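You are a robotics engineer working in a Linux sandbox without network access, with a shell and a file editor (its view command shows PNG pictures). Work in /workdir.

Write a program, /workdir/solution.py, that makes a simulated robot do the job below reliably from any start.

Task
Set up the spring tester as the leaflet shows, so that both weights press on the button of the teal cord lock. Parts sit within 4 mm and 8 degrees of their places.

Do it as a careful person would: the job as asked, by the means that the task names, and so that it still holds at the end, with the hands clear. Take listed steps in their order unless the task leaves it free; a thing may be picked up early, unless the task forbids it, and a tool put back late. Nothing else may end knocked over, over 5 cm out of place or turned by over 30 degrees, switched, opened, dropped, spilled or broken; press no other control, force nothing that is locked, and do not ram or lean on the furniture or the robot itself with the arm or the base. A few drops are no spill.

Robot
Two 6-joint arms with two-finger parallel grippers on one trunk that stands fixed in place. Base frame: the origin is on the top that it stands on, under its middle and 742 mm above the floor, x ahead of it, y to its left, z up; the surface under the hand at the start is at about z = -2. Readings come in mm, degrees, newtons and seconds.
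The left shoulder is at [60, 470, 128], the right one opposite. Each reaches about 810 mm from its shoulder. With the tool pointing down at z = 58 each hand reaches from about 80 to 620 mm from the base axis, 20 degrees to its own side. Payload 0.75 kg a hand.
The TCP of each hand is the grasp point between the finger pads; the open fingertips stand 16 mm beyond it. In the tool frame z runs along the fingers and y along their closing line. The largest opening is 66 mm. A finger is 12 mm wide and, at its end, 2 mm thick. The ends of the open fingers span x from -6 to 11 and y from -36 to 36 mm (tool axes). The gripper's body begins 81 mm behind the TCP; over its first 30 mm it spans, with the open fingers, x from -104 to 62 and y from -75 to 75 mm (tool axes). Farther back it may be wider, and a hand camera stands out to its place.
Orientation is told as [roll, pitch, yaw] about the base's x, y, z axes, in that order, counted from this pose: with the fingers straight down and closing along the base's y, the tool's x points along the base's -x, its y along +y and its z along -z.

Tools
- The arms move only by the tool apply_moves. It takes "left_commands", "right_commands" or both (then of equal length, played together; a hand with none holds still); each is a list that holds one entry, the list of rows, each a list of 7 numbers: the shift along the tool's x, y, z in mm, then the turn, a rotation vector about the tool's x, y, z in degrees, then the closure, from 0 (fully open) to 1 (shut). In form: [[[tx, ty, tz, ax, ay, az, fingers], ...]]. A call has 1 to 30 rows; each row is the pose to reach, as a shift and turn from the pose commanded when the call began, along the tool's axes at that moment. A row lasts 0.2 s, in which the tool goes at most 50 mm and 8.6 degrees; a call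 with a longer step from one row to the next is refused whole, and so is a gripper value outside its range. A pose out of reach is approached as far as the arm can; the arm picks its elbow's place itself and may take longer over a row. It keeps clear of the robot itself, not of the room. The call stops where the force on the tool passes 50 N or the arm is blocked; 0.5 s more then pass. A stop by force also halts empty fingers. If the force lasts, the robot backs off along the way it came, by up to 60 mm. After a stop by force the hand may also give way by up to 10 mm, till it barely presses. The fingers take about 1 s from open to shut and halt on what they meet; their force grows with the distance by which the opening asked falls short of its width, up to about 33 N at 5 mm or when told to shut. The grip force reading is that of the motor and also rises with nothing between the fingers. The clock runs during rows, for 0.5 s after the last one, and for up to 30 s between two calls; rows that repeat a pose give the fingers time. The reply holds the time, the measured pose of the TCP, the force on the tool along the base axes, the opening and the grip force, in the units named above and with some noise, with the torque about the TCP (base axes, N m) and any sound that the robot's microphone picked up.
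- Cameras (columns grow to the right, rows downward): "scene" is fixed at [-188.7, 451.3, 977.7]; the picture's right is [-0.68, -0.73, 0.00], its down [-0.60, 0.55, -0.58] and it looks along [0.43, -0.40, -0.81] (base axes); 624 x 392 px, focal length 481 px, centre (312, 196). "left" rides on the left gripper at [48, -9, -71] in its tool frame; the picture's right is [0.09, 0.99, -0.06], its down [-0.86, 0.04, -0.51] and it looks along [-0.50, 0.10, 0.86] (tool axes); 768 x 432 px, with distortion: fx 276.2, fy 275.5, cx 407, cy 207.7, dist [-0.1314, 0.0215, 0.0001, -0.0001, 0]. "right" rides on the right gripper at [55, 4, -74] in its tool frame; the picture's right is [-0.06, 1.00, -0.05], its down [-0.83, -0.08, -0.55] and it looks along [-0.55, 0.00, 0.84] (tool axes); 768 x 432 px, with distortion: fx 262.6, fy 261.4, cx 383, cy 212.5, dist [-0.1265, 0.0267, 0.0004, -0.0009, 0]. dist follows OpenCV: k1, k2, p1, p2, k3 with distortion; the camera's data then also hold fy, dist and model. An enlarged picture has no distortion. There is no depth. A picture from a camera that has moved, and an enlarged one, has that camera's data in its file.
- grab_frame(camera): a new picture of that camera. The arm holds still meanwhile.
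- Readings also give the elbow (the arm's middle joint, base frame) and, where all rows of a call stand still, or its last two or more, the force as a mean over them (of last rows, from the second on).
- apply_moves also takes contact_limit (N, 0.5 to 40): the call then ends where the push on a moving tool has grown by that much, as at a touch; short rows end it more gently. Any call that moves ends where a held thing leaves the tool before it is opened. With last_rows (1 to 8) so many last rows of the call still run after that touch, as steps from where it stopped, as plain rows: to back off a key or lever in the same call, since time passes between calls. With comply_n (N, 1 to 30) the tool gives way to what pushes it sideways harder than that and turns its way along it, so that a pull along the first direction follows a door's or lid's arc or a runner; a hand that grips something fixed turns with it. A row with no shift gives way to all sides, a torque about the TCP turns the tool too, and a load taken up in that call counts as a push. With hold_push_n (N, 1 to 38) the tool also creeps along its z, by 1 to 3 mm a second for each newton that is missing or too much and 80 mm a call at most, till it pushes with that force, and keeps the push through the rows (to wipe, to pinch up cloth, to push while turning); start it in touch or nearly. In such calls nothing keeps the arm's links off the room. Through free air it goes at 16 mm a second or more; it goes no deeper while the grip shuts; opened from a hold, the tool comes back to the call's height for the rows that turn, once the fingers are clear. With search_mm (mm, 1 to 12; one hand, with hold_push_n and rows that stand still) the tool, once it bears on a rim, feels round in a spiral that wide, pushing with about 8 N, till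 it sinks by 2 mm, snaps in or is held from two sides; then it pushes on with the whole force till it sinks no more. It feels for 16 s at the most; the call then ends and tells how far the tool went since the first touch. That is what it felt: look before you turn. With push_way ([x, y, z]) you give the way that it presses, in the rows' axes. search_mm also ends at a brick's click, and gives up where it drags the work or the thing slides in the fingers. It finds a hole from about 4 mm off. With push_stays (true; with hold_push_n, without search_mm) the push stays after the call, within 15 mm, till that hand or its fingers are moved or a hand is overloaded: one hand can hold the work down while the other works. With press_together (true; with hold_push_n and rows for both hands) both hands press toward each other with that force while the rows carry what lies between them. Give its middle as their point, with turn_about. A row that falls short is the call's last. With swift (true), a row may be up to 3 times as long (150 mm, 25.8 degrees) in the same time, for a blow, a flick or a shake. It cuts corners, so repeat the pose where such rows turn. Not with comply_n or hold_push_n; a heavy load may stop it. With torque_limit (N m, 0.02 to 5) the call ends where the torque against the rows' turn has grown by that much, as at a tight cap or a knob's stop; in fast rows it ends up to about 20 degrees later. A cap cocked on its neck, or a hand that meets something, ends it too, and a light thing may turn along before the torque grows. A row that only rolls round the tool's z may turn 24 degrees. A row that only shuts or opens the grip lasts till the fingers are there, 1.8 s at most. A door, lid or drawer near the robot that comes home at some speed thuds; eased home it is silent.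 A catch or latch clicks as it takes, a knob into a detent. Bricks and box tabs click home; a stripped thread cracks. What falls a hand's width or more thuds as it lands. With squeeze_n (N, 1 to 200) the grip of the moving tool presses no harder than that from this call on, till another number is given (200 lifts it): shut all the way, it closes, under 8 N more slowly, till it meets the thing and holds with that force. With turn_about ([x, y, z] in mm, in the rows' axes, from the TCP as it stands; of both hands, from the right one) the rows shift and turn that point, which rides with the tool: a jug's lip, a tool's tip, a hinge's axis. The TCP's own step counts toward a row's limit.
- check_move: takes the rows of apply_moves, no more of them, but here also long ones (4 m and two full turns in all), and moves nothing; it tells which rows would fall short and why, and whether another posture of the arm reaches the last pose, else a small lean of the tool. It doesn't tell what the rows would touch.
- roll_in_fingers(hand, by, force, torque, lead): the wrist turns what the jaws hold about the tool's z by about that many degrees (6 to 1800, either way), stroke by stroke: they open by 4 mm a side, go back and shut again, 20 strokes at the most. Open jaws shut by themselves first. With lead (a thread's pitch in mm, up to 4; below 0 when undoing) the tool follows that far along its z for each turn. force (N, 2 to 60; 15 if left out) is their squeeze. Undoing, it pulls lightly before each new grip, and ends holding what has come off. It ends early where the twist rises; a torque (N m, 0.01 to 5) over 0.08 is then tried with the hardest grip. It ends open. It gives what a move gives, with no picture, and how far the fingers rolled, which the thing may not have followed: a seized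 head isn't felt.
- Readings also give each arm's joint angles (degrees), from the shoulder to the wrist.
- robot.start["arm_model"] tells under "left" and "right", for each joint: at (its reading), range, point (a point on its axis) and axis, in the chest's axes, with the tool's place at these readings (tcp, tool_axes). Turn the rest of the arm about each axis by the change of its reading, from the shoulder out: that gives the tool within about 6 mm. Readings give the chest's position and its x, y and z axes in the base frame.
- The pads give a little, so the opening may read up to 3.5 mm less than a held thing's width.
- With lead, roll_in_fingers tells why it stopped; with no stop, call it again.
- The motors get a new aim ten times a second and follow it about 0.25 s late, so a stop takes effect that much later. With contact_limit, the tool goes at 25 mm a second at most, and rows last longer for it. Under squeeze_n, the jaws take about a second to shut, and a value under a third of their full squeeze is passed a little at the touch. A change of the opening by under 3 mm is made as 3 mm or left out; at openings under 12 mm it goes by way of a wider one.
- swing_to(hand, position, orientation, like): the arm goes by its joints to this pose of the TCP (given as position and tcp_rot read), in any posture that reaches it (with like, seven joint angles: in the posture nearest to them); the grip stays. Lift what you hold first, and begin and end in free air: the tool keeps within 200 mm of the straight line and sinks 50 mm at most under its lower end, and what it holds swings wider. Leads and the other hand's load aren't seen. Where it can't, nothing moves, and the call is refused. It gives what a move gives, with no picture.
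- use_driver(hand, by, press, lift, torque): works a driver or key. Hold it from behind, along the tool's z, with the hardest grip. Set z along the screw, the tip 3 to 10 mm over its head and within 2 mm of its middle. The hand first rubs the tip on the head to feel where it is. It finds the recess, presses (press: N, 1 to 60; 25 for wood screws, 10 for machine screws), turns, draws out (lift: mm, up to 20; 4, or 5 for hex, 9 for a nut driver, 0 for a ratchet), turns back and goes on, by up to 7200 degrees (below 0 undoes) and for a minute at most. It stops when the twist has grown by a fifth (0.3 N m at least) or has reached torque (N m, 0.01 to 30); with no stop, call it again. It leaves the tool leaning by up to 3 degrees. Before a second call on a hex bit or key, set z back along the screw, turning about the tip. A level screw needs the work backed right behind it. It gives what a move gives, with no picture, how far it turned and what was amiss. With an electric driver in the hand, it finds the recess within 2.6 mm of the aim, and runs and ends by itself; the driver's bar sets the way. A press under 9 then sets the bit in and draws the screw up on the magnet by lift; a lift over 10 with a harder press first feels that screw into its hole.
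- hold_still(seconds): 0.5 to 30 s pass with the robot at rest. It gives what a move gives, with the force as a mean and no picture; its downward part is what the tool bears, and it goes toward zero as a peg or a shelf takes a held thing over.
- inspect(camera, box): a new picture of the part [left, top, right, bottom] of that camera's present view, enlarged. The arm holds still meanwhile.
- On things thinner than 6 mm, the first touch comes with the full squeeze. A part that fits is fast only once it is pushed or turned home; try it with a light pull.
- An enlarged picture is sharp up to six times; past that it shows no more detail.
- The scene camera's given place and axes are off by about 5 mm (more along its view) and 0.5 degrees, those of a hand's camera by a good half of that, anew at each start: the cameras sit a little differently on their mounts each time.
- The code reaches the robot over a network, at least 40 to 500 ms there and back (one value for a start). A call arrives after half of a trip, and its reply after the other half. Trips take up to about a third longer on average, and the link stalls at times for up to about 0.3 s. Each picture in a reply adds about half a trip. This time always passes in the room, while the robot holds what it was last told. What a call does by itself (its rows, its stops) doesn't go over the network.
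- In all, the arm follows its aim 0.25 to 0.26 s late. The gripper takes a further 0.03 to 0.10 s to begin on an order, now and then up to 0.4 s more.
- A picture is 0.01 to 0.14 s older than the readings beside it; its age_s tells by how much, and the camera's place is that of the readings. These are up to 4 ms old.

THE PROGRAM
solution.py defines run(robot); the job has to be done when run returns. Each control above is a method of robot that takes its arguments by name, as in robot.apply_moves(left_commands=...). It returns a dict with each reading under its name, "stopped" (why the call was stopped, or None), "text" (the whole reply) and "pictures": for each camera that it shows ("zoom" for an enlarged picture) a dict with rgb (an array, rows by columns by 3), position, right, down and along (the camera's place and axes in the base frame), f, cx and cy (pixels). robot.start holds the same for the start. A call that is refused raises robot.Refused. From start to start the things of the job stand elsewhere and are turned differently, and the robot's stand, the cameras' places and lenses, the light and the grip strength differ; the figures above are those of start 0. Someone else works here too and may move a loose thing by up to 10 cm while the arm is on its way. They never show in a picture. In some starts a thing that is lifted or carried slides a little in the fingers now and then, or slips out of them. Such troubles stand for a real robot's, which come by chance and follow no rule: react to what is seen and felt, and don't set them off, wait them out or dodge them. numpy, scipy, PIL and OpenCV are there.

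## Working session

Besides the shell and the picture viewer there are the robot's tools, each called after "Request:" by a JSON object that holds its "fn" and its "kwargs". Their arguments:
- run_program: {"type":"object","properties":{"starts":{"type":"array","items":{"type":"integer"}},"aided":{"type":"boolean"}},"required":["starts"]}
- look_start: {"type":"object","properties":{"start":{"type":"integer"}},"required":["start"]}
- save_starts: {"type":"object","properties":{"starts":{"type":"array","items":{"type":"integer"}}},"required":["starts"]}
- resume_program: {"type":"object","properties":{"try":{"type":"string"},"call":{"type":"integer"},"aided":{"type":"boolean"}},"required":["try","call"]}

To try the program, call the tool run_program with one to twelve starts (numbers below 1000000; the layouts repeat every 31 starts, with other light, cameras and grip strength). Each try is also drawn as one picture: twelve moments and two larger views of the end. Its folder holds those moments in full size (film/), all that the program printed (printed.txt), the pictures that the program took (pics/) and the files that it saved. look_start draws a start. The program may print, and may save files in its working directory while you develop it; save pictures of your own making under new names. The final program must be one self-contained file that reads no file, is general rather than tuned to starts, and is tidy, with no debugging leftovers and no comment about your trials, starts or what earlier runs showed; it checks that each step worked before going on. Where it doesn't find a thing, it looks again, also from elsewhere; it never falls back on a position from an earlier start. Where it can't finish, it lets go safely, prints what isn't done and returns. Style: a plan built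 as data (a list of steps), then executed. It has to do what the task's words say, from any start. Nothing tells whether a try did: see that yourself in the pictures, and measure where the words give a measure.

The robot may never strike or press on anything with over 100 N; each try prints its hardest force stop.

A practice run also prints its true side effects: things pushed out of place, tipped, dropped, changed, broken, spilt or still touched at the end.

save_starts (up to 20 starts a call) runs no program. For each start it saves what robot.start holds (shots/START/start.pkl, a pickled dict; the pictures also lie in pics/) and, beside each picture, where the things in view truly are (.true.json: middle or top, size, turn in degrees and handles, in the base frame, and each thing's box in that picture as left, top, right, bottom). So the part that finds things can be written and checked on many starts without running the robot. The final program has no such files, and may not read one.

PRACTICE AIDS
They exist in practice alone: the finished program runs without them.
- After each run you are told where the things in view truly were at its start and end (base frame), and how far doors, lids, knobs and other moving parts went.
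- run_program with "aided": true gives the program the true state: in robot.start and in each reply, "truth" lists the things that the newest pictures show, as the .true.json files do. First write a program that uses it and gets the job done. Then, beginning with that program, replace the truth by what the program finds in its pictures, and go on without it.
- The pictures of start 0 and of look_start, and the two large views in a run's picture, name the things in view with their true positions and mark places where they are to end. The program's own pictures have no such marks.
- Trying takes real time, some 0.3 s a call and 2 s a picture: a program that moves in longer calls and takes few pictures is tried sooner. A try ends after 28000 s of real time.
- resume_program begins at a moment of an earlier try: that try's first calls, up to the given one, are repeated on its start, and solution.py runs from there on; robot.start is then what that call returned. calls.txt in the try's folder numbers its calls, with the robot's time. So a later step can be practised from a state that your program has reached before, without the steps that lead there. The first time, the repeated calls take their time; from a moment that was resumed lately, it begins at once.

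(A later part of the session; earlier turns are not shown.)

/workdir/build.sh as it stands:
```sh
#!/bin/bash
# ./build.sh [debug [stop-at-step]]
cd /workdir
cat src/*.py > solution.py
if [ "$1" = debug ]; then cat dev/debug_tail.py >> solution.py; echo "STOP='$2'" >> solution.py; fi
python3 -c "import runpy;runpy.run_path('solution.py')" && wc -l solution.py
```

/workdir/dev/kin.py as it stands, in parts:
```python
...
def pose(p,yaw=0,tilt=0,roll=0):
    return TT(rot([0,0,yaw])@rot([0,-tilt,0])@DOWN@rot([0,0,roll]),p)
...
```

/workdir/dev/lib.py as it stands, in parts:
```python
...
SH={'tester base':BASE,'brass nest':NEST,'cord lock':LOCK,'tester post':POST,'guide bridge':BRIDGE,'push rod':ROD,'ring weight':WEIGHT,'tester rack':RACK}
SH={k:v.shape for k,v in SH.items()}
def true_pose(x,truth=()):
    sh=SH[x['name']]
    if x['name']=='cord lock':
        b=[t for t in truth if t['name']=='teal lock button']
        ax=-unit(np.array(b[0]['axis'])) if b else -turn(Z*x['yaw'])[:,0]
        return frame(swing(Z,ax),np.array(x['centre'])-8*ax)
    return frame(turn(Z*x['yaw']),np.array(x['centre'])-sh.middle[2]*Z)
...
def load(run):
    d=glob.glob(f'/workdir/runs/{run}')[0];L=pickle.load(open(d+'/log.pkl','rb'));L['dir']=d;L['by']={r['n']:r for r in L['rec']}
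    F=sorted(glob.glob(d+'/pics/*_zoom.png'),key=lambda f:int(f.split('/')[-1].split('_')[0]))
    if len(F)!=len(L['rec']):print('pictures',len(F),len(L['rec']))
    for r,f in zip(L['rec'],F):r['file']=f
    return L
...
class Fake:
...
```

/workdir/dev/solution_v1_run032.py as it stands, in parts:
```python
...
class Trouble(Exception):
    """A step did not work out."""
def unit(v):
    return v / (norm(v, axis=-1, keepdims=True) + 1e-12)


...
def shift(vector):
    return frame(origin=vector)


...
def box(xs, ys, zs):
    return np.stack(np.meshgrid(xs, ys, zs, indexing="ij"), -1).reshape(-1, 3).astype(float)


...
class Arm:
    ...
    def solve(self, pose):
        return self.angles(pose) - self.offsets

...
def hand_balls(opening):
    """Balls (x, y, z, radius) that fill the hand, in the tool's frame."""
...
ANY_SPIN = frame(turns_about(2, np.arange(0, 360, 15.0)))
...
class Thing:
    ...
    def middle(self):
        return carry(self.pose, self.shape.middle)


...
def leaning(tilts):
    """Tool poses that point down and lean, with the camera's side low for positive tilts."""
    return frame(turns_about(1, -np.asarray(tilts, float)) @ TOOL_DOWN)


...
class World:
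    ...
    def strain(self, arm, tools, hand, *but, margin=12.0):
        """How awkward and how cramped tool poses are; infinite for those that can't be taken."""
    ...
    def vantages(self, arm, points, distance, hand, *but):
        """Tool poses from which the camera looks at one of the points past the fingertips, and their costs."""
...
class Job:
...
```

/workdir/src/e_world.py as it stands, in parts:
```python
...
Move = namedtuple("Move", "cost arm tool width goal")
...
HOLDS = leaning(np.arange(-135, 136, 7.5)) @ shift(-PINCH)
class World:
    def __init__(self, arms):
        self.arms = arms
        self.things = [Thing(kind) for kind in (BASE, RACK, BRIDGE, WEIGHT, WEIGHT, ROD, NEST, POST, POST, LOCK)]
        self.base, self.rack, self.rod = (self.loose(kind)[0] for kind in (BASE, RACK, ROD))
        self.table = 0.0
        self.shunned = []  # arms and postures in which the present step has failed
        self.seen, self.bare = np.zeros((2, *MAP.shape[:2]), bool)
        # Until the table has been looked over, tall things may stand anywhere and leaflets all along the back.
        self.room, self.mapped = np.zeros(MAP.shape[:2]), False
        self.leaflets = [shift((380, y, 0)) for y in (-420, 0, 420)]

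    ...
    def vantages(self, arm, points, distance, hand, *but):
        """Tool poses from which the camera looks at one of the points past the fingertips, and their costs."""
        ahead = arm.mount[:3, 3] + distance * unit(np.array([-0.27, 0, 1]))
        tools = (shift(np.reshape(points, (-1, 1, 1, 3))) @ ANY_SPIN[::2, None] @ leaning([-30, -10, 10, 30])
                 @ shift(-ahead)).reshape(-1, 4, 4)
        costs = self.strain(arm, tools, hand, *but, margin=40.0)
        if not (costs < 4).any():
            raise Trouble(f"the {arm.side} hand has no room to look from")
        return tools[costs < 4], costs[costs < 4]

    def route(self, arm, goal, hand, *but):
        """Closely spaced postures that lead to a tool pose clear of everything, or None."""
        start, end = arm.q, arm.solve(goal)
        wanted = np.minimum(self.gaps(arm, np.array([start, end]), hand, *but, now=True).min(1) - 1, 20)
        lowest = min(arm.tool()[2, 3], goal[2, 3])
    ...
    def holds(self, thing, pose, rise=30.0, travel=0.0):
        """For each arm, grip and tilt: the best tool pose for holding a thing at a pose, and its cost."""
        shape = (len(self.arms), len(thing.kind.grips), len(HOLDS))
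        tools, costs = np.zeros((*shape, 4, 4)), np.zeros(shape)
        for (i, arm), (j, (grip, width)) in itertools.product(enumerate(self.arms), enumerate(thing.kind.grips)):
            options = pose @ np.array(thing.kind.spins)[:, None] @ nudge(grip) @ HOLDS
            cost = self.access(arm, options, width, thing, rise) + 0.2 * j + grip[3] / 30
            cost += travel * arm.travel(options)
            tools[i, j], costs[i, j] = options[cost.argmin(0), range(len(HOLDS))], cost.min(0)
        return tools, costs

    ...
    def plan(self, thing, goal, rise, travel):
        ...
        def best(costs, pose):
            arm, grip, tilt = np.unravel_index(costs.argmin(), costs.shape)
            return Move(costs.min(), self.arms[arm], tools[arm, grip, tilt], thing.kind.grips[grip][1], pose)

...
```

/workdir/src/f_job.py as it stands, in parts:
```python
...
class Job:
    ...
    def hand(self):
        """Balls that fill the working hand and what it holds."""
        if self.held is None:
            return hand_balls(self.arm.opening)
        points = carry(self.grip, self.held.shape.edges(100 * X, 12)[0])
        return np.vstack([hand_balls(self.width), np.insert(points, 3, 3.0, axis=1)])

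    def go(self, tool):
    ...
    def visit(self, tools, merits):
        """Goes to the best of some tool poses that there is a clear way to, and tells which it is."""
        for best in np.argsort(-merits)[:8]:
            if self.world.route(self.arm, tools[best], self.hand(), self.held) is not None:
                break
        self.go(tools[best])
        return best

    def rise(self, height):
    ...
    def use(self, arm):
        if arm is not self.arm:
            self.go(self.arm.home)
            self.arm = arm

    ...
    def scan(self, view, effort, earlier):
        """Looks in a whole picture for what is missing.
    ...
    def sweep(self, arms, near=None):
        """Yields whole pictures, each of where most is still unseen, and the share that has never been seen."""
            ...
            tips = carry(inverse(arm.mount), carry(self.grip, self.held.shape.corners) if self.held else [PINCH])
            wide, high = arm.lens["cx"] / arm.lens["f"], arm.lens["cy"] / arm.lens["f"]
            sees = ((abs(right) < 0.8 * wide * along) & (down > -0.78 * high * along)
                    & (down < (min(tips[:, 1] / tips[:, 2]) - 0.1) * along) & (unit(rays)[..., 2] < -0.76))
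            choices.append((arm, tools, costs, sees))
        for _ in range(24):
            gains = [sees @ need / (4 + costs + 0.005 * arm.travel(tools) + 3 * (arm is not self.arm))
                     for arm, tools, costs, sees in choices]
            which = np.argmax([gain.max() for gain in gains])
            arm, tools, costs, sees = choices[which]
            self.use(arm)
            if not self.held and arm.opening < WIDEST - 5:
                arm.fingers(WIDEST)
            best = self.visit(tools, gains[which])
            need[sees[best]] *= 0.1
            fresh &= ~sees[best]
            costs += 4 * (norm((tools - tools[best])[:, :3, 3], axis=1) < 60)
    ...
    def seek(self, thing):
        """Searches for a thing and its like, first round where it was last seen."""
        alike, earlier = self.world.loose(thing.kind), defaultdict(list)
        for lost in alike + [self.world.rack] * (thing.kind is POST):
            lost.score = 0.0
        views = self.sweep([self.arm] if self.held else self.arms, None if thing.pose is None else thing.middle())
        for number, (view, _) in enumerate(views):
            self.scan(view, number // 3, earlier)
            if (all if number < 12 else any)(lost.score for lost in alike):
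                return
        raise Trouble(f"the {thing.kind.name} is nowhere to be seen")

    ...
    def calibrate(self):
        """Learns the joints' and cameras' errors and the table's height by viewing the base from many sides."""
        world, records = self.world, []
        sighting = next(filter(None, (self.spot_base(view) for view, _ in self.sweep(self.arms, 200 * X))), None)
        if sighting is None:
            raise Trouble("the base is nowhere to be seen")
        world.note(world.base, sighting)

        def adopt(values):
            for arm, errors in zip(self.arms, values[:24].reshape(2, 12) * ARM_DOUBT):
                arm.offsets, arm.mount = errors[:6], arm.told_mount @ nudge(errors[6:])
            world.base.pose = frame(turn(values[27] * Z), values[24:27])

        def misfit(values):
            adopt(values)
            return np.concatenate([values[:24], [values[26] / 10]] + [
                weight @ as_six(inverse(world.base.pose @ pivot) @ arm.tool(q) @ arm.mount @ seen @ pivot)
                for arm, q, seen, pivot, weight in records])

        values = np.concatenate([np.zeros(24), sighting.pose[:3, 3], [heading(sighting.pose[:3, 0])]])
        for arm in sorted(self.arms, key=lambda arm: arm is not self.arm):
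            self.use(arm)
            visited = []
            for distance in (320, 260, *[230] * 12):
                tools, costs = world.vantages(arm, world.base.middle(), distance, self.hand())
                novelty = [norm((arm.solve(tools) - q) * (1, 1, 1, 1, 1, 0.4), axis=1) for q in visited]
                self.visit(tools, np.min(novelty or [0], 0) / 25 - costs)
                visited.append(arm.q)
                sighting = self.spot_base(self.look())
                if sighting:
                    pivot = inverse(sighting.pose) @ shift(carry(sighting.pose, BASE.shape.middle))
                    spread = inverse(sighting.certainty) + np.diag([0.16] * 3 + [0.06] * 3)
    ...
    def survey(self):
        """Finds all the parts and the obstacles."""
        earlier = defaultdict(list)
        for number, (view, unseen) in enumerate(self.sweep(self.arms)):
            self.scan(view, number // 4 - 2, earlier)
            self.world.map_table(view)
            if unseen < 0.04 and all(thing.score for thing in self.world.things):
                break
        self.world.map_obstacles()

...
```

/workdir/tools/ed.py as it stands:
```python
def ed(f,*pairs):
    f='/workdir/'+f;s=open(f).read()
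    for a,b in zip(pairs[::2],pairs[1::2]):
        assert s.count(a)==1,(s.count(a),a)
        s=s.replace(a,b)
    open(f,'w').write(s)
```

```bash
cd /workdir && cat src/c_shapes.py
```

```text
# ---------------------------------------------------------------- shapes


class Shape:
    """Convex pieces, which hide and bump, and the edges that a picture shows.

    Edges are `lines` (two ends), and, round upright axes, `rings` (x, z, radius, depth under z)
    and the outlines of `sleeves` (x, radius, foot, top).
    """

    def __init__(self, pieces, lines=(), rings=(), sleeves=()):
        self.faces = [np.unique(ConvexHull(piece).equations.round(5), axis=0) for piece in pieces]
        self.pieces, self.lines, self.rings, self.sleeves = pieces, list(lines), list(rings), list(sleeves)
        self.corners = np.vstack(pieces)
        self.middle = (self.corners.min(0) + self.corners.max(0)) / 2
        self.radius = norm(self.corners - self.middle, axis=1).max()
        self.height = self.corners[:, 2].max()

    def joined(self, other, x, z):
        place = x * X + z * Z
        return Shape(self.pieces + [piece + place for piece in other.pieces],
                     self.lines + [line + place for line in other.lines],
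                     self.rings + [np.add(ring, (x, z, 0, 0)) for ring in other.rings],
                     self.sleeves + [np.add(sleeve, (x, 0, z, z)) for sleeve in other.sleeves])

    def gap(self, points):
        return np.min([(points @ face[:, :3].T + face[:, 3]).max(-1) for face in self.faces], 0)

    def hides(self, points, eye):
        hidden = np.zeros(len(points), bool)
        close = norm(np.cross(unit(points - eye), self.middle - eye), axis=1) < self.radius
        for face in self.faces:
            near, far = points[close] @ face[:, :3].T + face[:, 3] + 0.15, face[:, :3] @ eye + face[:, 3] + 0.15
            crossing = near / (near - far + 1e-9)
            hidden[close] |= np.where(near >= far, crossing, 0).max(1) < np.where(near < far, crossing, 1).min(1)
        return hidden

    def edges(self, eye, spacing):
        """Points on the edges, their directions, and the points whose being in sight counts for them."""
        lines, rows = list(self.lines), []
        for x, radius, foot, top in self.sleeves:
            aside = np.degrees(np.arccos(radius / max(norm((eye - x * X)[:2]), radius)))
            for rim in x * X + radius * turns_about(2, heading(eye - x * X) + np.array([aside, -aside]))[..., 0]:
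                lines.append((rim + foot * Z, rim + top * Z))
        for a, b in np.array(lines, float):
            count = int(norm(np.cross(b - a, unit(eye - a))) / spacing + 0.5)
            points = a + np.outer(np.arange(count) + 0.5, b - a) / max(count, 1)
            rows.append(np.hstack([points, 0 * points + unit(b - a), points]))
        for x, z, radius, depth in self.rings:
            axes = turns_about(2, np.linspace(0, 360, int(6.3 * radius / spacing) + 2, endpoint=False))
            points = (x, 0, z) + radius * axes[..., 0]
            rows.append(np.hstack([points - depth * Z, axes[..., 1], points]))
        return np.split(np.vstack(rows), 3, axis=1)


def rectangle(xs, ys, z):
    corners = box(xs, ys, [z])[[0, 1, 3, 2, 0]]
    return list(zip(corners, corners[1:]))


def hole(x, z, radius, chamfer):
    return [(x, z, radius, chamfer), (x, z, radius + chamfer, 0)]


def drum(*levels):
    """Corners of a round piece with a (radius, z) at each level."""
    spokes = turns_about(2, np.arange(0, 360, 15.0))[..., 0]
    return np.vstack([radius * spokes + z * Z for radius, z in levels])


def block(length, width, height, rings=(), marks=()):
    xs, ys = (-length / 2, length / 2), (-width / 2, width / 2)
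    uprights = list(zip(box(xs, ys, [0]), box(xs, ys, [height])))
    lines = [*rectangle(xs, ys, 0), *rectangle(xs, ys, height), *uprights, *marks]
    return Shape([box(xs, ys, (0, height))], lines, rings)


def turned(*sections, rings=()):
    """A stack of cylinders, each (radius, foot, top, chamfer at the foot, chamfer at the top)."""
    levels = [{(r - low, foot), (r, foot + low), (r, top - high), (r - high, top)}
              for r, foot, top, low, high in sections]
    rims = [(0, z, radius, 0) for level in levels for radius, z in sorted(level)]
    return Shape([drum(*level) for level in levels], (), [*rims, *rings],
                 [(0, r, foot + low, top - high) for r, foot, top, low, high in sections])


def finger_shape(opening):
    """Both fingers in the tool's frame, drawn a little too large."""
    blade = np.vstack([box((-3.5, 9.5), (-1, 3.5), [17.5]), box((-30, 30), (7, 36), [-57])])
    mount = box((-30, 30), (7, 90), (-75, -45))
    return Shape([(piece + Y * opening / 2) * (1, side, 1) for piece in (blade, mount) for side in (1, -1)])


def hand_balls(opening):
    """Balls (x, y, z, radius) that fill the hand, in the tool's frame."""
    balls = [(50, 0, -82, 17), (35, 0, -92, 16), (-12, 0, -120, 38), (-60, 0, -115, 30), (-95, 0, -116, 36),
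             (0, 0, -165, 40), (0, 0, -200, 42), *[(*place, 19) for place in box((-5, 16), range(-65, 66, 26), [-86])]]
    for depth, across, side in box((1, 4, 8, 14, 22, 33, 47, 63, 80), (-1, 0, 1), (-1, 1)):
        radius = 0.75 + 0.17 * depth
        balls.append((3 - 0.04 * depth + across * (4.2 + 0.14 * depth),
                      side * (opening / 2 + 0.11 * depth + radius), 16 - depth, radius))
    return np.array(balls)


HAND = Shape([box((-120, 65), (-80, 80), (-240, 20))])
TRUNK = Shape([drum((56, -10), (56, 65), (40, 125)) - 5 * X,
               np.vstack([drum((32, 100)) - 5 * X, box((-250, -70), (-60, 60), [750])]),
               *[box((-155, 182), (y - 102, y + 102), (-10, 22)) for y in (-470, 470)],
               *[np.vstack([box((-140, 135), (y - 75, y + 75), (0, 80)), box((20, 100), (y - 60, y + 60), [160])])
                 for y in (-470, 470)]])
LEAFLET = Shape([np.vstack([box((0, 193), (-215, 215), (-10, 3)), box([135], (-215, 215), [268])])])
FENCE = Shape([np.vstack([box((-200, 600), [-680], (-200, 900)), box((-200, 180), [565], (-200, 900)),
                          box([600], [485], (-200, 900))])])  # the arms keep inside it, off the walls


# ---------------------------------------------------------------- the things of the job

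UPRIGHT = 0 * Z
ANY_SPIN = frame(turns_about(2, np.arange(0, 360, 15.0)))
END_FOR_END = frame(turn(180 * Y), 59 * Z)


@dataclass(eq=False)
class Kind:
    name: str
    shape: Shape
    colour: object  # a test on a pixel's redness, blueness and lightness, each against the table's
    size: float  # scale of its patch of colour
    deck: float  # height of that patch
    rests: tuple = (UPRIGHT,)  # turns to the ways in which it can lie, the likeliest first
    grips: tuple = ()  # where the fingertips pinch it (shift and turn), each with its width there
    spins: tuple = tuple(ANY_SPIN)  # moves that leave it looking the same
    parks: tuple = (UPRIGHT,)  # the rests in which it may be put down on the table
    weight: float = 0.4
    plain: bool = False  # whether it has its colour all over
    headings: tuple = (0,)  # how it may be turned against its patch
    aside: tuple = (0, 0)  # how far it is held off its seat for the camera to see past: at least, and at full lean
    short: float = 0.0  # how far short of its seat it is let go, where pressing would buckle the sprung stack

    def lying(self, rest, yaw, place):
        """Its pose when it lies that way with its middle over a place."""
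        pose = frame(turn(yaw * Z) @ turn(rest)) @ shift(-self.shape.middle)
        return shift(place - carry(pose, self.shape.corners)[:, 2].min() * Z) @ pose


BASE = Kind("base", block(130, 80, 18, hole(-42, 18, 4.2, 1) + hole(0, 18, 12.2, 1) + hole(42, 18, 4.2, 1),
                          rectangle((-35, 35), (-35.5, -22.5), 18)),
            lambda red, blue, light: (blue > 0.15) & (blue - red > 0.17) & (blue + red > 0), 36, 18, headings=(0, 180))
RACK = Kind("rack", block(124, 100, 22),
            lambda red, blue, light: (red - blue > 0.28) & (abs(red - 0.35) < 0.2), 40, 22, headings=(0, 90))
BRIDGE = Kind("bridge", block(108, 22, 14, hole(-42, 14, 4.3, 1) + hole(0, 14, 4.2, 1) + hole(42, 14, 4.3, 1)),
              lambda red, blue, light: (red > 0.45) & (red + blue > 0.3), 16, 14, (UPRIGHT, 90 * X, 14 * Y),
              tuple(((x, 0, 7, roll, 0, 0), width) for roll, width in ((0, 22), (90, 14))
                    for x in (0, -22, 22, -44, 44)),
              tuple(ANY_SPIN[::12]), (UPRIGHT, 40 * X))
WEIGHT = Kind("weight", turned((22, 0, 18, 0, 0), rings=hole(0, 18, 6, 1.2)),
              lambda red, blue, light: is_grey(red, blue) & (light < -0.35), 13, 18, (UPRIGHT, 90 * Y, 38 * Y),
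              (((0, 0, 9.5, 0, 0, 0), 44),), weight=2.0, aside=(25, 100), short=1.2)
ROD = Kind("push rod", turned((4, 0, 36.3, 1, 0), (22, 36.3, 41, 0, 0), (5.5, 41, 91, 0, 1.8)),
           lambda red, blue, light: is_grey(red, blue) & (light > -0.65), 12, 41, (UPRIGHT, 109 * Y, 63 * Y, 86 * Y),
           (((0, 0, 74, 0, 0, 0), 11), ((0, 0, 62, 0, 0, 0), 11)), parks=(109 * Y,), aside=(0, 90))
NEST = Kind("nest", turned((12, 0, 16, 1, 0.5), rings=hole(0, 16, 5.7, 1.3)),
            lambda red, blue, light: (red > 0.08) & (red + blue < -0.08), 8, 16, (UPRIGHT, 90 * Y, 180 * Y),
            (((0, 0, 11, 0, 0, 0), 24), ((0, 0, 8, 90, 0, 0), 16)), parks=(UPRIGHT, 90 * Y))
POST = Kind("post", turned((4, 0, 9.5, 1.2, 0), (7, 9.5, 49.5, 0, 0), (4, 49.5, 59, 0, 1.2)),
            lambda red, blue, light: is_grey(red, blue), 7, 14, (UPRIGHT, 90 * Y, 65 * Y),
            (((0, 0, 38, 0, 0, 0), 14), ((0, 0, 43, 0, 0, 0), 14), ((1, 0, 29.5, 90, 0, 0), 59)),
            (*ANY_SPIN, *END_FOR_END @ ANY_SPIN), (90 * Y,))
LOCK = Kind("cord lock",
            turned((5.3, 0, 15.3, 0, 0), (5, 15.3, 16.7, 0, 0), (3.7, 16.7, 20.7, 0, 0), (5.15, 20.7, 23.1, 0, 0)),
            lambda red, blue, light: (red < -0.17) & (red + blue < -0.08), 6, 11, (90 * Y, UPRIGHT, 180 * Y),
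            (((0, 0, 13.3, 0, 0, 0), 11), ((0, 0, 7, 0, 0, 0), 11), ((3, 0, 11, 90, 0, 0), 21)),
            parks=(UPRIGHT, 90 * Y), weight=0.0, plain=True)
STEEL = (WEIGHT, ROD, POST)
RACK_HOLES = box((-42, 42), (-25, 25), [13])


def is_grey(red, blue):
    return (abs(red - 0.15) < 0.09) & (abs(blue - 0.11) < 0.13)


def is_table(red, blue):
    return (abs(red) < 0.075) & (blue < 0.07) & (blue > -0.16)


class Thing:
    def __init__(self, kind):
        self.kind = kind
        self.pose = None  # where it was last seen
        self.score = 0.0  # how surely; 0 while it is missing
        self.seat = None  # its pose on the base, once it is fitted
        self.bears = []  # the kind and the place of each part that is fitted to it

    @property
    def shape(self):
        return self.kind.shape

    def middle(self):
        return carry(self.pose, self.shape.middle)
```

View /workdir/runs/033_start21/pics/000_scene.png

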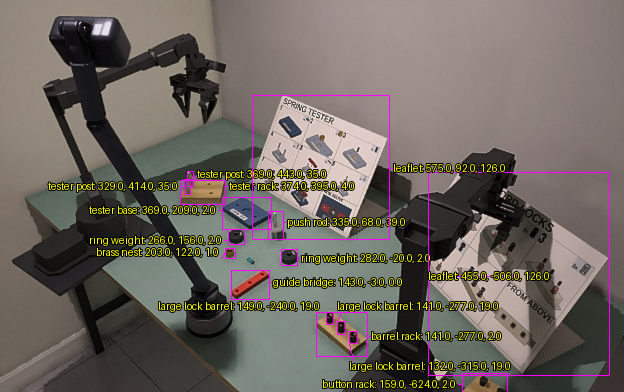

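Request:
{"fn": "save_starts", "kwargs": {"starts": [20,21,22,23,24,25,26,27,28,29,30]}}

```text
shots/20: start.pkl, pics/000_scene.true.json, pics/000_right.true.json, pics/000_left.true.json
shots/21: start.pkl, pics/000_scene.true.json, pics/000_right.true.json, pics/000_left.true.json
shots/22: start.pkl, pics/000_scene.true.json, pics/000_right.true.json, pics/000_left.true.json
shots/23: start.pkl, pics/000_scene.true.json, pics/000_right.true.json, pics/000_left.true.json
shots/24: start.pkl, pics/000_scene.true.json, pics/000_right.true.json, pics/000_left.true.json
shots/25: start.pkl, pics/000_scene.true.json, pics/000_right.true.json, pics/000_left.true.json
shots/26: start.pkl, pics/000_scene.true.json, pics/000_right.true.json, pics/000_left.true.json
shots/27: start.pkl, pics/000_scene.true.json, pics/000_right.true.json, pics/000_left.true.json
shots/28: start.pkl, pics/000_scene.true.json, pics/000_right.true.json, pics/000_left.true.json
shots/29: start.pkl, pics/000_scene.true.json, pics/000_right.true.json, pics/000_left.true.json
shots/30: start.pkl, pics/000_scene.true.json, pics/000_right.true.json, pics/000_left.true.json
```

```bash
cd /workdir && cat > dev/t16.py <<'EOF'
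exec(open('/workdir/dev/lib.py').read())
import os
for n in range(31):
    S=pickle.load(open(f'/workdir/shots/{n}/start.pkl','rb'))
    T=[]
    for c in('scene','left','right'):
        t=json.load(open(f'/workdir/shots/{n}/pics/000_{c}.true.json'))
        T+= t if isinstance(t,list) else t.get('things',[])
    b=[x for x in T if x['name']=='tester base']
    if not b: print(n,'no base');continue
    j=Job(Fake(S));w=j.world
    w.base.pose=true_pose(b[0]);w.base.score=1;w.table=w.base.pose[2,3]
    out=[]
    for a in j.arms:
        row=[]
        for d in(320,260,230):
            try:row.append(len(w.vantages(a,w.base.middle(),d,hand_balls(66))[0]))
            except Trouble:row.append(0)
        out.append(row)
    ys=[(x['name'][-6:],int(x['centre'][0]),int(x['centre'][1])) for x in T if x['name'] in SH]
    ys=sorted(set(ys),key=lambda t:t[2])
    print(n,w.base.middle().round(),out,ys[0],ys[-1])
EOF
python3 dev/t16.py
```

```text
0 [ 85. 132.   7.] [[23, 30, 31], [6, 7, 7]] ('weight', 156, -151) ('r post', 354, 368)
1 [232.  82.   4.] [[28, 36, 37], [9, 13, 18]] ('weight', 357, -87) ('r post', 275, 329)
2 [170. -63.   6.] [[12, 19, 20], [34, 36, 39]] ('weight', 212, -189) ('r post', 231, 282)
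3 [162. 150.   1.] [[28, 35, 35], [5, 6, 6]] ('weight', 240, -159) ('r post', 284, 374)
4 [157. -58.   0.] [[14, 19, 20], [34, 35, 37]] ('s nest', 171, -275) ('d lock', 251, 223)
5 [284.  76.   1.] [[29, 33, 36], [11, 14, 16]] ('bridge', 85, -158) ('r post', 302, 259)
6 [138. -10.   6.] [[16, 26, 29], [21, 30, 31]] ('s nest', 279, -241) ('r post', 323, 244)
7 [ 204. -109.    5.] [[8, 10, 11], [34, 39, 42]] ('weight', 245, -274) ('r post', 201, 243)
8 [229.  55.   5.] [[27, 35, 36], [11, 21, 23]] ('weight', 326, -165) ('d lock', 91, 258)
9 [254. -49.   6.] [[12, 19, 23], [28, 36, 36]] ('weight', 378, -322) ('r post', 174, 247)
10 [310. 131.   6.] [[29, 33, 36], [6, 7, 7]] ('weight', 403, -110) ('r post', 210, 334)
11 [261. -78.   7.] [[11, 14, 17], [33, 35, 37]] ('weight', 62, -263) ('r post', 321, 200)
12 [258.  35.   1.] [[23, 34, 35], [16, 23, 23]] ('s nest', 66, -221) ('r post', 290, 274)
13 [288.  24.   5.] [[20, 28, 31], [16, 19, 22]] ('weight', 77, -259) ('sh rod', 221, 296)
14 [142. 212.  -1.] [[24, 26, 26], [2, 2, 3]] ('bridge', 223, -118) ('r post', 288, 412)
15 [248. -41.   4.] [[14, 23, 24], [26, 34, 37]] ('weight', 319, -227) ('d lock', 195, 252)
16 [183.  64.   2.] [[28, 32, 38], [12, 19, 20]] ('weight', 174, -286) ('sh rod', 297, 331)
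17 [198. -39.   3.] [[19, 21, 26], [30, 36, 37]] ('bridge', 236, -430) ('sh rod', 229, 251)
18 [293.  40.   8.] [[21, 32, 34], [12, 18, 20]] ('weight', 173, -226) ('sh rod', 346, 402)
19 [281. -10.   0.] [[17, 23, 26], [19, 26, 28]] ('weight', 310, -263) ('r post', 284, 283)
20 [310. 103.  -1.] [[28, 34, 35], [7, 8, 8]] ('weight', 306, -54) ('r post', 353, 359)
21 [369. 209.   2.] [[32, 33, 33], [2, 1, 1]] ('weight', 282, -20) ('r post', 369, 443)
22 [199. -43.   8.] [[17, 21, 24], [30, 36, 37]] ('s nest', 263, -231) ('sh rod', 265, 293)
23 [327.   0.   2.] [[16, 19, 23], [16, 19, 23]] ('weight', 432, -247) ('r post', 284, 276)
24 [208.  85.   8.] [[28, 34, 39], [10, 15, 18]] ('bridge', 337, -192) ('r post', 234, 285)
25 [204.  -1.   7.] [[20, 28, 35], [22, 28, 35]] ('bridge', 323, -226) ('r post', 224, 303)
26 [359. 100.   3.] [[24, 30, 31], [5, 5, 5]] ('weight', 120, -178) ('d lock', 259, 418)
27 [328.  33.   6.] [[17, 26, 28], [11, 15, 16]] ('bridge', 230, -206) ('r post', 170, 351)
28 [310.  67.   2.] [[24, 31, 33], [11, 12, 14]] ('bridge', 304, -242) ('r post', 236, 310)
29 [209.  52.   2.] [[27, 34, 36], [11, 20, 21]] ('bridge', 166, -168) ('sh rod', 169, 315)
30 [197.   9.   0.] [[22, 33, 38], [22, 27, 33]] ('bridge', 182, -295) ('sh rod', 228, 349)
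```

```bash
cd /workdir && cat > dev/t17.py <<'EOF'
exec(open('/workdir/dev/lib.py').read())
S=pickle.load(open(f'/workdir/shots/21/start.pkl','rb'))
j=Job(Fake(S));w=j.world;a=j.arms[1]
def van(point,distance,xs,ys,leans=(-30,-10,10,30)):
    ahead=a.mount[:3,3]+distance*unit(box(xs,ys,[1]))
    tools=(shift(np.reshape(point,(-1,1,1,1,3)))@ANY_SPIN[::2,None,None]@leaning(leans)[:,None]@shift(-ahead)).reshape(-1,4,4)
    c=w.strain(a,tools,hand_balls(66),margin=40.)
    q=a.solve(tools[c<4])
    return (c<4).sum(),(np.ptp(q,axis=0)[3:].round().astype(int).tolist() if len(q) else None)
for p in [(310,131),(359,100),(142,212),(369,209),(400,280),(200,330),(430,330)]:
    w.base.pose=shift((*p,0));w.base.score=1
    print(p)
    for xs,ys in [([-.27],[0]),([-.27],[-.6,-.3,0,.3,.6]),([-.27],[-.8,-.4,0,.4,.8]),([-.27,-.6],[0])]:
        print('  ',xs,ys,[van(w.base.middle(),d,xs,ys) for d in(230,260,320,380,440)])
EOF
python3 dev/t17.py; cat src/d_vision.py
```

```text
(310, 131)
   [-0.27] [0] [(np.int64(8), [52, 36, 310]), (np.int64(7), [53, 37, 311]), (np.int64(7), [54, 41, 314]), (np.int64(4), [46, 21, 191]), (np.int64(3), [47, 22, 106])]
   [-0.27] [-0.6, -0.3, 0, 0.3, 0.6] [(np.int64(35), [58, 53, 333]), (np.int64(44), [60, 53, 326]), (np.int64(45), [60, 55, 333]), (np.int64(37), [61, 59, 322]), (np.int64(32), [60, 60, 311])]
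   [-0.27] [-0.8, -0.4, 0, 0.4, 0.8] [(np.int64(25), [59, 50, 319]), (np.int64(50), [62, 59, 331]), (np.int64(46), [61, 60, 327]), (np.int64(40), [60, 63, 324]), (np.int64(31), [60, 56, 321])]
   [-0.27, -0.6] [0] [(np.int64(12), [52, 41, 318]), (np.int64(10), [53, 40, 311]), (np.int64(13), [58, 56, 314]), (np.int64(9), [52, 57, 206]), (np.int64(8), [54, 58, 124])]
(359, 100)
   [-0.27] [0] [(np.int64(5), [44, 16, 266]), (np.int64(5), [45, 19, 269]), (np.int64(5), [46, 24, 273]), (np.int64(5), [47, 30, 279]), (np.int64(3), [49, 17, 110])]
   [-0.27] [-0.6, -0.3, 0, 0.3, 0.6] [(np.int64(33), [59, 47, 326]), (np.int64(44), [62, 56, 327]), (np.int64(43), [61, 59, 319]), (np.int64(42), [60, 62, 324]), (np.int64(36), [61, 58, 329])]
   [-0.27] [-0.8, -0.4, 0, 0.4, 0.8] [(np.int64(25), [60, 45, 320]), (np.int64(48), [64, 62, 326]), (np.int64(47), [62, 64, 327]), (np.int64(45), [61, 66, 324]), (np.int64(39), [60, 68, 329])]
   [-0.27, -0.6] [0] [(np.int64(10), [44, 37, 284]), (np.int64(9), [45, 37, 278]), (np.int64(12), [58, 58, 273]), (np.int64(11), [58, 53, 279]), (np.int64(8), [54, 54, 128])]
(142, 212)
   [-0.27] [0] [(np.int64(4), [40, 21, 181]), (np.int64(4), [41, 25, 184]), (np.int64(2), [18, 22, 42]), (np.int64(2), [18, 23, 43]), (np.int64(2), [19, 24, 43])]
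   [-0.27] [-0.6, -0.3, 0, 0.3, 0.6] [(np.int64(14), [40, 43, 312]), (np.int64(24), [59, 50, 319]), (np.int64(19), [59, 51, 323]), (np.int64(18), [59, 52, 306]), (np.int64(16), [59, 48, 304])]
   [-0.27] [-0.8, -0.4, 0, 0.4, 0.8] [(np.int64(14), [57, 35, 311]), (np.int64(26), [60, 50, 320]), (np.int64(25), [60, 62, 326]), (np.int64(20), [59, 64, 301]), (np.int64(20), [59, 66, 309])]
   [-0.27, -0.6] [0] [(np.int64(4), [40, 21, 181]), (np.int64(5), [41, 35, 184]), (np.int64(6), [33, 53, 98]), (np.int64(6), [34, 53, 104]), (np.int64(5), [27, 48, 65])]
(369, 209)
   [-0.27] [0] [(np.int64(0), None), (np.int64(1), [0, 0, 0]), (np.int64(2), [22, 13, 45]), (np.int64(2), [23, 13, 47]), (np.int64(2), [25, 13, 50])]
   [-0.27] [-0.6, -0.3, 0, 0.3, 0.6] [(np.int64(3), [33, 6, 181]), (np.int64(12), [56, 28, 298]), (np.int64(14), [57, 33, 305]), (np.int64(14), [58, 36, 313]), (np.int64(14), [60, 41, 274])]
   [-0.27] [-0.8, -0.4, 0, 0.4, 0.8] [(np.int64(4), [33, 6, 292]), (np.int64(14), [57, 24, 302]), (np.int64(18), [58, 42, 311]), (np.int64(22), [60, 52, 312]), (np.int64(20), [61, 53, 278])]
   [-0.27, -0.6] [0] [(np.int64(0), None), (np.int64(1), [0, 0, 0]), (np.int64(5), [48, 33, 108]), (np.int64(5), [51, 34, 117]), (np.int64(4), [33, 36, 71])]
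(400, 280)
   [-0.27] [0] [(np.int64(0), None), (np.int64(0), None), (np.int64(0), None), (np.int64(0), None), (np.int64(0), None)]
   [-0.27] [-0.6, -0.3, 0, 0.3, 0.6] [(np.int64(0), None), (np.int64(0), None), (np.int64(1), [0, 0, 0]), (np.int64(3), [44, 18, 98]), (np.int64(5), [48, 19, 106])]
   [-0.27] [-0.8, -0.4, 0, 0.4, 0.8] [(np.int64(0), None), (np.int64(0), None), (np.int64(2), [42, 12, 93]), (np.int64(7), [56, 24, 187]), (np.int64(8), [56, 32, 238])]
   [-0.27, -0.6] [0] [(np.int64(0), None), (np.int64(0), None), (np.int64(1), [0, 0, 0]), (np.int64(2), [26, 15, 56]), (np.int64(3), [48, 34, 108])]
(200, 330)
   [-0.27] [0] [(np.int64(0), None), (np.int64(0), None), (np.int64(0), None), (np.int64(0), None), (np.int64(1), [0, 0, 0])]
   [-0.27] [-0.6, -0.3, 0, 0.3, 0.6] [(np.int64(0), None), (np.int64(0), None), (np.int64(2), [45, 7, 98]), (np.int64(5), [46, 11, 103]), (np.int64(6), [46, 15, 104])]
   [-0.27] [-0.8, -0.4, 0, 0.4, 0.8] [(np.int64(0), None), (np.int64(0), None), (np.int64(4), [44, 10, 270]), (np.int64(9), [55, 32, 275]), (np.int64(9), [55, 31, 237])]
   [-0.27, -0.6] [0] [(np.int64(0), None), (np.int64(0), None), (np.int64(2), [26, 7, 54]), (np.int64(1), [0, 0, 0]), (np.int64(2), [4, 30, 9])]
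(430, 330)
   [-0.27] [0] [(np.int64(0), None), (np.int64(0), None), (np.int64(0), None), (np.int64(0), None), (np.int64(0), None)]
   [-0.27] [-0.6, -0.3, 0, 0.3, 0.6] [(np.int64(0), None), (np.int64(0), None), (np.int64(0), None), (np.int64(0), None), (np.int64(1), [0, 0, 0])]
   [-0.27] [-0.8, -0.4, 0, 0.4, 0.8] [(np.int64(0), None), (np.int64(0), None), (np.int64(0), None), (np.int64(0), None), (np.int64(2), [40, 12, 88])]
   [-0.27, -0.6] [0] [(np.int64(0), None), (np.int64(0), None), (np.int64(0), None), (np.int64(1), [0, 0, 0]), (np.int64(1), [0, 0, 0])]
# ---------------------------------------------------------------- seeing

Sighting = namedtuple("Sighting", "pose score support share certainty")
CELL = 3.0
MAP = box(np.arange(-30, 720, CELL), np.arange(-750, 600, CELL), [0]).reshape(250, 450, 3)


def blurred(layer, mm):
    return cv2.GaussianBlur(layer.astype(np.float32), (0, 0), mm / CELL)


class View:
    """An undistorted picture, its camera's pose, the fingers' shape and pose, and samples of the table's colour."""

    def __init__(self, picture, camera, fingers, greens):
        self.camera, self.fingers, self.greens = camera, fingers, greens
        self.focal, self.centre = picture["f"], np.array([picture["cx"], picture["cy"]]) - 0.5
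        self.image = cv2.GaussianBlur(np.array(picture["rgb"], np.float32), (0, 0), 0.8)
        self.size = np.array(self.image.shape[1::-1])

    @cached_property
    def tones(self):
        """Colour and, counting less because of shadows, brightness, as logarithms."""
        logs = np.log(self.image + 15)
        return 1.4 * logs - 1.15 * logs.mean(2, keepdims=True)

    @cached_property
    def grain(self):
        """For each pixel, how surely an edge runs there and its direction, as a doubled angle."""
        smooth = cv2.GaussianBlur(self.tones, (0, 0), 1.0)
        slope = (cv2.Sobel(smooth, -1, 1, 0) + 1j * cv2.Sobel(smooth, -1, 0, 1)) / 4
        power = (abs(slope) ** 2).sum(2)
        nearby = 0.5 * power + 0.5 * cv2.dilate(power, np.ones((5, 5)))
        return (slope ** 2).sum(2) / (nearby + 4 * np.median(power) + 2e-4)

    @cached_property
    def colours(self):
        """Each pixel's redness, blueness and lightness."""
        logs = np.log(self.image + 6)
        return np.dstack([logs[..., 0] - logs[..., 1], logs[..., 2] - logs[..., 1], logs[..., 1]])

    @cached_property
    def tints(self):
        """The colours against the table's. Where green alone is burnt out, red tells how much of it is missing."""
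        tints = self.colours - np.median(self.greens or [(-0.15, -0.15, 5.2)], 0)
        burnt = (self.image[..., 1:2] > 250) & (self.image[..., :1] < 249)
        return tints + burnt * np.maximum(tints[..., :1], 0) * (-1, -1, 1)

    def sample_green(self):
        """Takes the commonest colour in front of the robot for the table's."""
        places = box(range(40, 400, 4), range(-350, 350, 4), [0])
        colours = self.at(self.colours, self.project(places[self.shows(places, [(TRUNK, np.eye(4))])]))
        colours = colours[(colours[:, 2] > 4.2) & (colours[:, 2] < 5.54)]
        for tolerance in (0.12, 0.06):
            if len(colours) > 1000:
                colours = colours[norm((colours - np.median(colours, 0))[:, :2], axis=1) < tolerance]
        if len(colours) > 1000:
            self.greens.append((*np.median(colours[:, :2], 0), np.percentile(colours[:, 2], 70)))

    def from_above(self, z):
        """The tints on the map's cells at a height, and which cells the picture covers steeply enough."""
        pixels, rays = self.project(MAP + z * Z), MAP + z * Z - self.camera[:3, 3]
        covered = ((pixels > 0) & (pixels < self.size - 1)).all(2) & (unit(rays)[..., 2] < -0.55)
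        return np.moveaxis(self.at(self.tints, pixels), 2, 0), covered

    def patches(self, kind, z):
        """The middle and the heading of each patch on the table that has a kind's colour and size."""
        tints, covered = self.from_above(z)
        mask = kind.colour(*tints) & covered
        merit = blurred(mask, kind.size) - blurred(mask, 1.6 * kind.size)
        peaks = (merit > 0.13) & (merit == cv2.dilate(merit, np.ones((int(kind.size) | 1,) * 2)))
        peaks &= blurred(is_table(*tints[:2]) & covered, kind.size + 20) > 0.06
        for peak in MAP[peaks][np.argsort(-merit[peaks])]:
            cells = MAP[mask][norm(MAP[mask] - peak, axis=1) < 1.3 * kind.shape.radius]
            middle, (length, width), yaw = cv2.minAreaRect(cells[:, :2].astype(np.float32))
            yield np.append(middle, 0) if kind.shape.lines else peak, yaw + 90 * (width > length)

    def project(self, points):
        local = carry(inverse(self.camera), points)
        return local[..., :2] / np.maximum(local[..., 2:], 1e-3) * self.focal + self.centre

    def shows(self, points, blockers=()):
        pixels = self.project(points)
        shown = ((pixels > 3) & (pixels < self.size - 4)).all(1)
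        for shape, pose in [self.fingers, *blockers]:
            back = inverse(pose)
            shown[shown] = ~shape.hides(carry(back, points[shown]), carry(back, self.camera[:3, 3]))
        return shown

    def at(self, layer, pixels):
        columns, rows = np.moveaxis(np.clip(pixels + 0.5, 0, self.size - 1).astype(int), -1, 0)
        return layer[rows, columns]

    def outline(self, shape, pose, blockers):
        """The edge points in sight, their normals in the picture, and what share of all edges they are."""
        eye = carry(inverse(pose), self.camera[:3, 3])
        points, ways, probes = shape.edges(eye, max(2.5 * norm(eye - shape.middle) / self.focal, shape.radius / 35))
        facing = ~shape.hides(probes, eye) & (norm(np.cross(ways, unit(points - eye)), axis=1) > 0.4)
        shown = facing & self.shows(carry(pose, probes), blockers)
        along = unit(self.project(carry(pose, points + 0.01 * ways)) - self.project(carry(pose, points)))
        return points[shown], along[shown, ::-1] * (1, -1), shown.sum() / facing.sum()

    def crossings(self, pixels, normals, reach):
        """Along each normal, the distances to the four clearest edges and their weights."""
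        steps = np.arange(-reach - 2, reach + 3.0)
        spots = (pixels[:, None] + steps[:, None] * normals[:, None]).astype(np.float32)
        aside = (normals[:, None, ::-1] * (1.5, -1.5)).astype(np.float32)
        sharp, clear = (norm(strip[:, 2:] - strip[:, :-2], axis=2) for strip in (
            sum(cv2.remap(layer, spots + k * aside, None, cv2.INTER_LINEAR, borderMode=cv2.BORDER_REPLICATE)
                for k in (-1, 0, 1)) / 3 for layer in (self.image, self.tones)))
        before, peak, after = sharp[:, :-2], sharp[:, 1:-1], sharp[:, 2:]
        is_peak = (peak > before) & (peak >= after)
        distance = steps[2:-2] + is_peak * 0.5 * (before - after) / (before - 2 * peak + after - 1e-6)
        weight = is_peak * clear[:, 1:-1] ** 2 / (clear[:, 1:-1] ** 2 + 0.05 ** 2)
        best = np.argsort(-weight, axis=1)[:, :4]
        return np.take_along_axis(distance, best, 1), np.take_along_axis(weight, best, 1)

    def locate(self, kind, pose, pivot, doubt, blockers=()):
        """Fits a thing's edges to the picture. `doubt` is how far it may be shifted and turned in `pivot`'s axes."""
        shape, doubt, held = kind.shape, np.array(doubt, float), inverse(pivot) @ pose
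        unseen = Sighting(pose, 0.0, 0.0, 0.0, np.zeros((6, 6)))
        coloured = np.ones(self.size[::-1], bool)
        if kind.plain:
            red, blue, light = np.moveaxis(self.tints, 2, 0)
            coloured = cv2.dilate(np.uint8(kind.colour(red, blue, light) | (light < -1.6)), np.ones((7, 7))) > 0

        def agreement(pixels, normals):
            along = (self.at(self.grain, pixels) * (normals[:, 0] - 1j * normals[:, 1]) ** 2).real
            return np.where(self.at(coloured, pixels), along + 0.15 * kind.plain, -0.6)

        def placed(change):
            return pivot @ nudge(change * doubt) @ held

        def flow(change, points):
            pixels = self.project(carry(placed(change), points))
            moved = [self.project(carry(placed(change + step), points)) for step in np.eye(6) * 1e-3]
            return pixels, np.stack(moved - pixels, -1) * 1e3

        def slid(change):
            """The best plain shift of the outline across the picture, and its merit."""
            points, normals, _ = self.outline(shape, placed(change), blockers)
            if len(points) < 12:
                return -np.inf, change
            few = slice(None, None, len(points) // 160 + 1)
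            pixels, motion = flow(change, points[few])
            drift = motion.mean(0) * (1, 1, 1, 0, 0, 0)
            spread = drift @ drift.T + np.eye(2)
            reach = np.minimum(3 * np.sqrt(np.diag(spread)), 70)
            slides = box(*[np.arange(-r, r, max(1.0, r / 35)) for r in reach], [0])[:, :2]
            changes = change + slides @ inverse(spread) @ drift
            merit = agreement(pixels + slides[:, None], normals[few]).mean(1) - 0.008 * (changes ** 2).sum(1)
            return merit.max(), changes[merit.argmax()]

        loosest = 3 + doubt[3:].argmax()
        turns = (0, -0.6, 0.6, -1.2, 1.2, -2, 2) if doubt[loosest] > 2.5 else (0,)
        change = max((slid(np.eye(6)[loosest] * amount) for amount in turns), key=lambda option: option[0])[1]
        noise = max(0.3, 0.15 * self.focal / norm(carry(pose, shape.middle) - self.camera[:3, 3]))
        for width in (6.0, 3.0, 1.5):
            points, normals, share = self.outline(shape, placed(change), blockers)
            if len(points) < 12:
                return unseen
            pixels, motion = flow(change, points)
            slopes, first = (motion * normals[..., None]).sum(1), change
            distance, weight = self.crossings(pixels, normals, int(2 * width))
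            for blur in width * np.array([1, 0.8, 0.65, 0.5, 0.45, 0.4]):
                pull = weight * np.exp(-0.5 * ((distance - (slopes @ (change - first))[:, None]) / blur) ** 2)
                wanted = (pull * distance).sum(1) / (pull.sum(1) + 1e-9) + slopes @ first
                trust = pull.sum(1) / (pull.sum(1) + 0.15) * min(1, 30 / len(points)) / (noise ** 2 + (blur / 3) ** 2)
                certainty = slopes.T @ (slopes * trust[:, None])
                change = np.linalg.solve(certainty + np.eye(6), slopes.T @ (trust * wanted))
        pixels = self.project(carry(placed(change), points))
        match, apart = agreement(pixels, normals), np.unique(pixels // 4, axis=0, return_index=True)[1]
        return Sighting(placed(change), match.mean() * min(1, share / 0.25) - 0.002 * change @ change,
                        (match[apart] - 0.1).sum(), share, certainty / np.outer(doubt, doubt))
```

```bash
cd /workdir && cat > /tmp/e1.py <<'EOF'
exec(open('/workdir/tools/ed.py').read())
ed('src/e_world.py',
'''        self.arms = arms
''','''        self.arms, self.workers = arms, []  # both arms, and those that are calibrated
''',
'''        """Tool poses from which the camera looks at one of the points past the fingertips, and their costs."""
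        ahead = arm.mount[:3, 3] + distance * unit(np.array([-0.27, 0, 1]))
        tools = (shift(np.reshape(points, (-1, 1, 1, 3))) @ ANY_SPIN[::2, None] @ leaning([-30, -10, 10, 30])
                 @ shift(-ahead)).reshape(-1, 4, 4)
        costs = self.strain(arm, tools, hand, *but, margin=40.0)
        if not (costs < 4).any():
            raise Trouble(f"the {arm.side} hand has no room to look from")
        return tools[costs < 4], costs[costs < 4]
''','''        """Tool poses from which the camera looks at one of the points past the fingertips, and their costs.

        Where the arm reaches only a few, the camera also looks sideways and from farther off.
        """
        facing = shift(np.reshape(points, (-1, 1, 1, 3))) @ ANY_SPIN[::2, None] @ leaning([-30, -10, 10, 30])
        for sideways, least in ((0, 0), (0.3, 260), (0.3, 320), (0.4, 380), (0.4, 440)):
            rays = max(distance, least) * unit(box([-0.27], np.unique(sideways * np.arange(-2, 3)), [1]))
            tools = (facing.reshape(-1, 1, 4, 4) @ shift(-arm.mount[:3, 3] - rays)).reshape(-1, 4, 4)
            costs = self.strain(arm, tools, hand, *but, margin=40.0)
            if (costs < 4).sum() >= 8:
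                break
        return tools[costs < 4], costs[costs < 4]
''',
'''        shape = (len(self.arms), len(thing.kind.grips), len(HOLDS))''','''        shape = (len(self.workers), len(thing.kind.grips), len(HOLDS))''',
'''itertools.product(enumerate(self.arms), enumerate(thing.kind.grips))''','''itertools.product(enumerate(self.workers), enumerate(thing.kind.grips))''',
'''Move(costs.min(), self.arms[arm], ''','''Move(costs.min(), self.workers[arm], ''')
ed('src/f_job.py',
'''            if self.world.route(self.arm, tools[best], self.hand(), self.held) is not None:
                break
        self.go(tools[best])
        return best
''','''            if self.world.route(self.arm, tools[best], self.hand(), self.held) is not None:
                self.go(tools[best])
                return best
        raise Trouble(f"the {self.arm.side} hand has no room to look from")
''',
'''        views = self.sweep([self.arm] if self.held else self.arms, None if thing.pose is None else thing.middle())
        for number, (view, _) in enumerate(views):
''','''        arms = [self.arm] if self.held else self.world.workers
        for number, (view, _) in enumerate(self.sweep(arms, None if thing.pose is None else thing.middle())):
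''',
'''        for arm in sorted(self.arms, key=lambda arm: arm is not self.arm):
            self.use(arm)
            visited = []
''','''        world.workers = [arm for arm in self.arms
                         if len(world.vantages(arm, world.base.middle(), 230, self.hand())[0]) >= 8]
        for arm in sorted(world.workers, key=lambda arm: arm is not self.arm):
            self.use(arm)
            visited = []
''',
'''enumerate(self.sweep(self.arms)):
            self.scan(view, number // 4 - 2, earlier)''','''enumerate(self.sweep(self.world.workers)):
            self.scan(view, number // 4 - 2, earlier)''',
'''            which = np.argmax([gain.max() for gain in gains])''','''            which = np.argmax([gain.max(initial=0) for gain in gains])''',
'''        """Learns the joints' and cameras' errors and the table's height by viewing the base from many sides."""
''','''        """Learns the joints' and cameras' errors and the table's height by viewing the base from many sides.

        An arm that is too far off for that takes no part in the job.
        """
''')
EOF
python3 /tmp/e1.py && ./build.sh debug && cat shots/25/pics/000_scene.true.json | python3 -c "
import json,sys
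t=json.load(sys.stdin)
for x in (t if isinstance(t,list) else t['things']):print(x['name'],x['centre'])"
```

```text
1551 solution.py
tester base [204.0, -1.0, 7.0]
brass nest [66.0, -151.0, 6.0]
cord lock [359.0, -44.0, 3.0]
tester post [177.0, 286.0, 40.0]
tester post [224.0, 303.0, 40.0]
guide bridge [323.0, -226.0, 5.0]
push rod [177.0, 139.0, 43.0]
ring weight [44.0, -201.0, 7.0]
ring weight [296.0, 127.0, 7.0]
teal lock button [351.0, -37.0, 3.0]
tester rack [215.0, 255.0, 9.0]
leaflet [543.0, 114.0, 130.0]
large lock barrel [286.0, -365.0, 23.0]
large lock barrel [290.0, -403.0, 23.0]
barrel rack [290.0, -403.0, 7.0]
```

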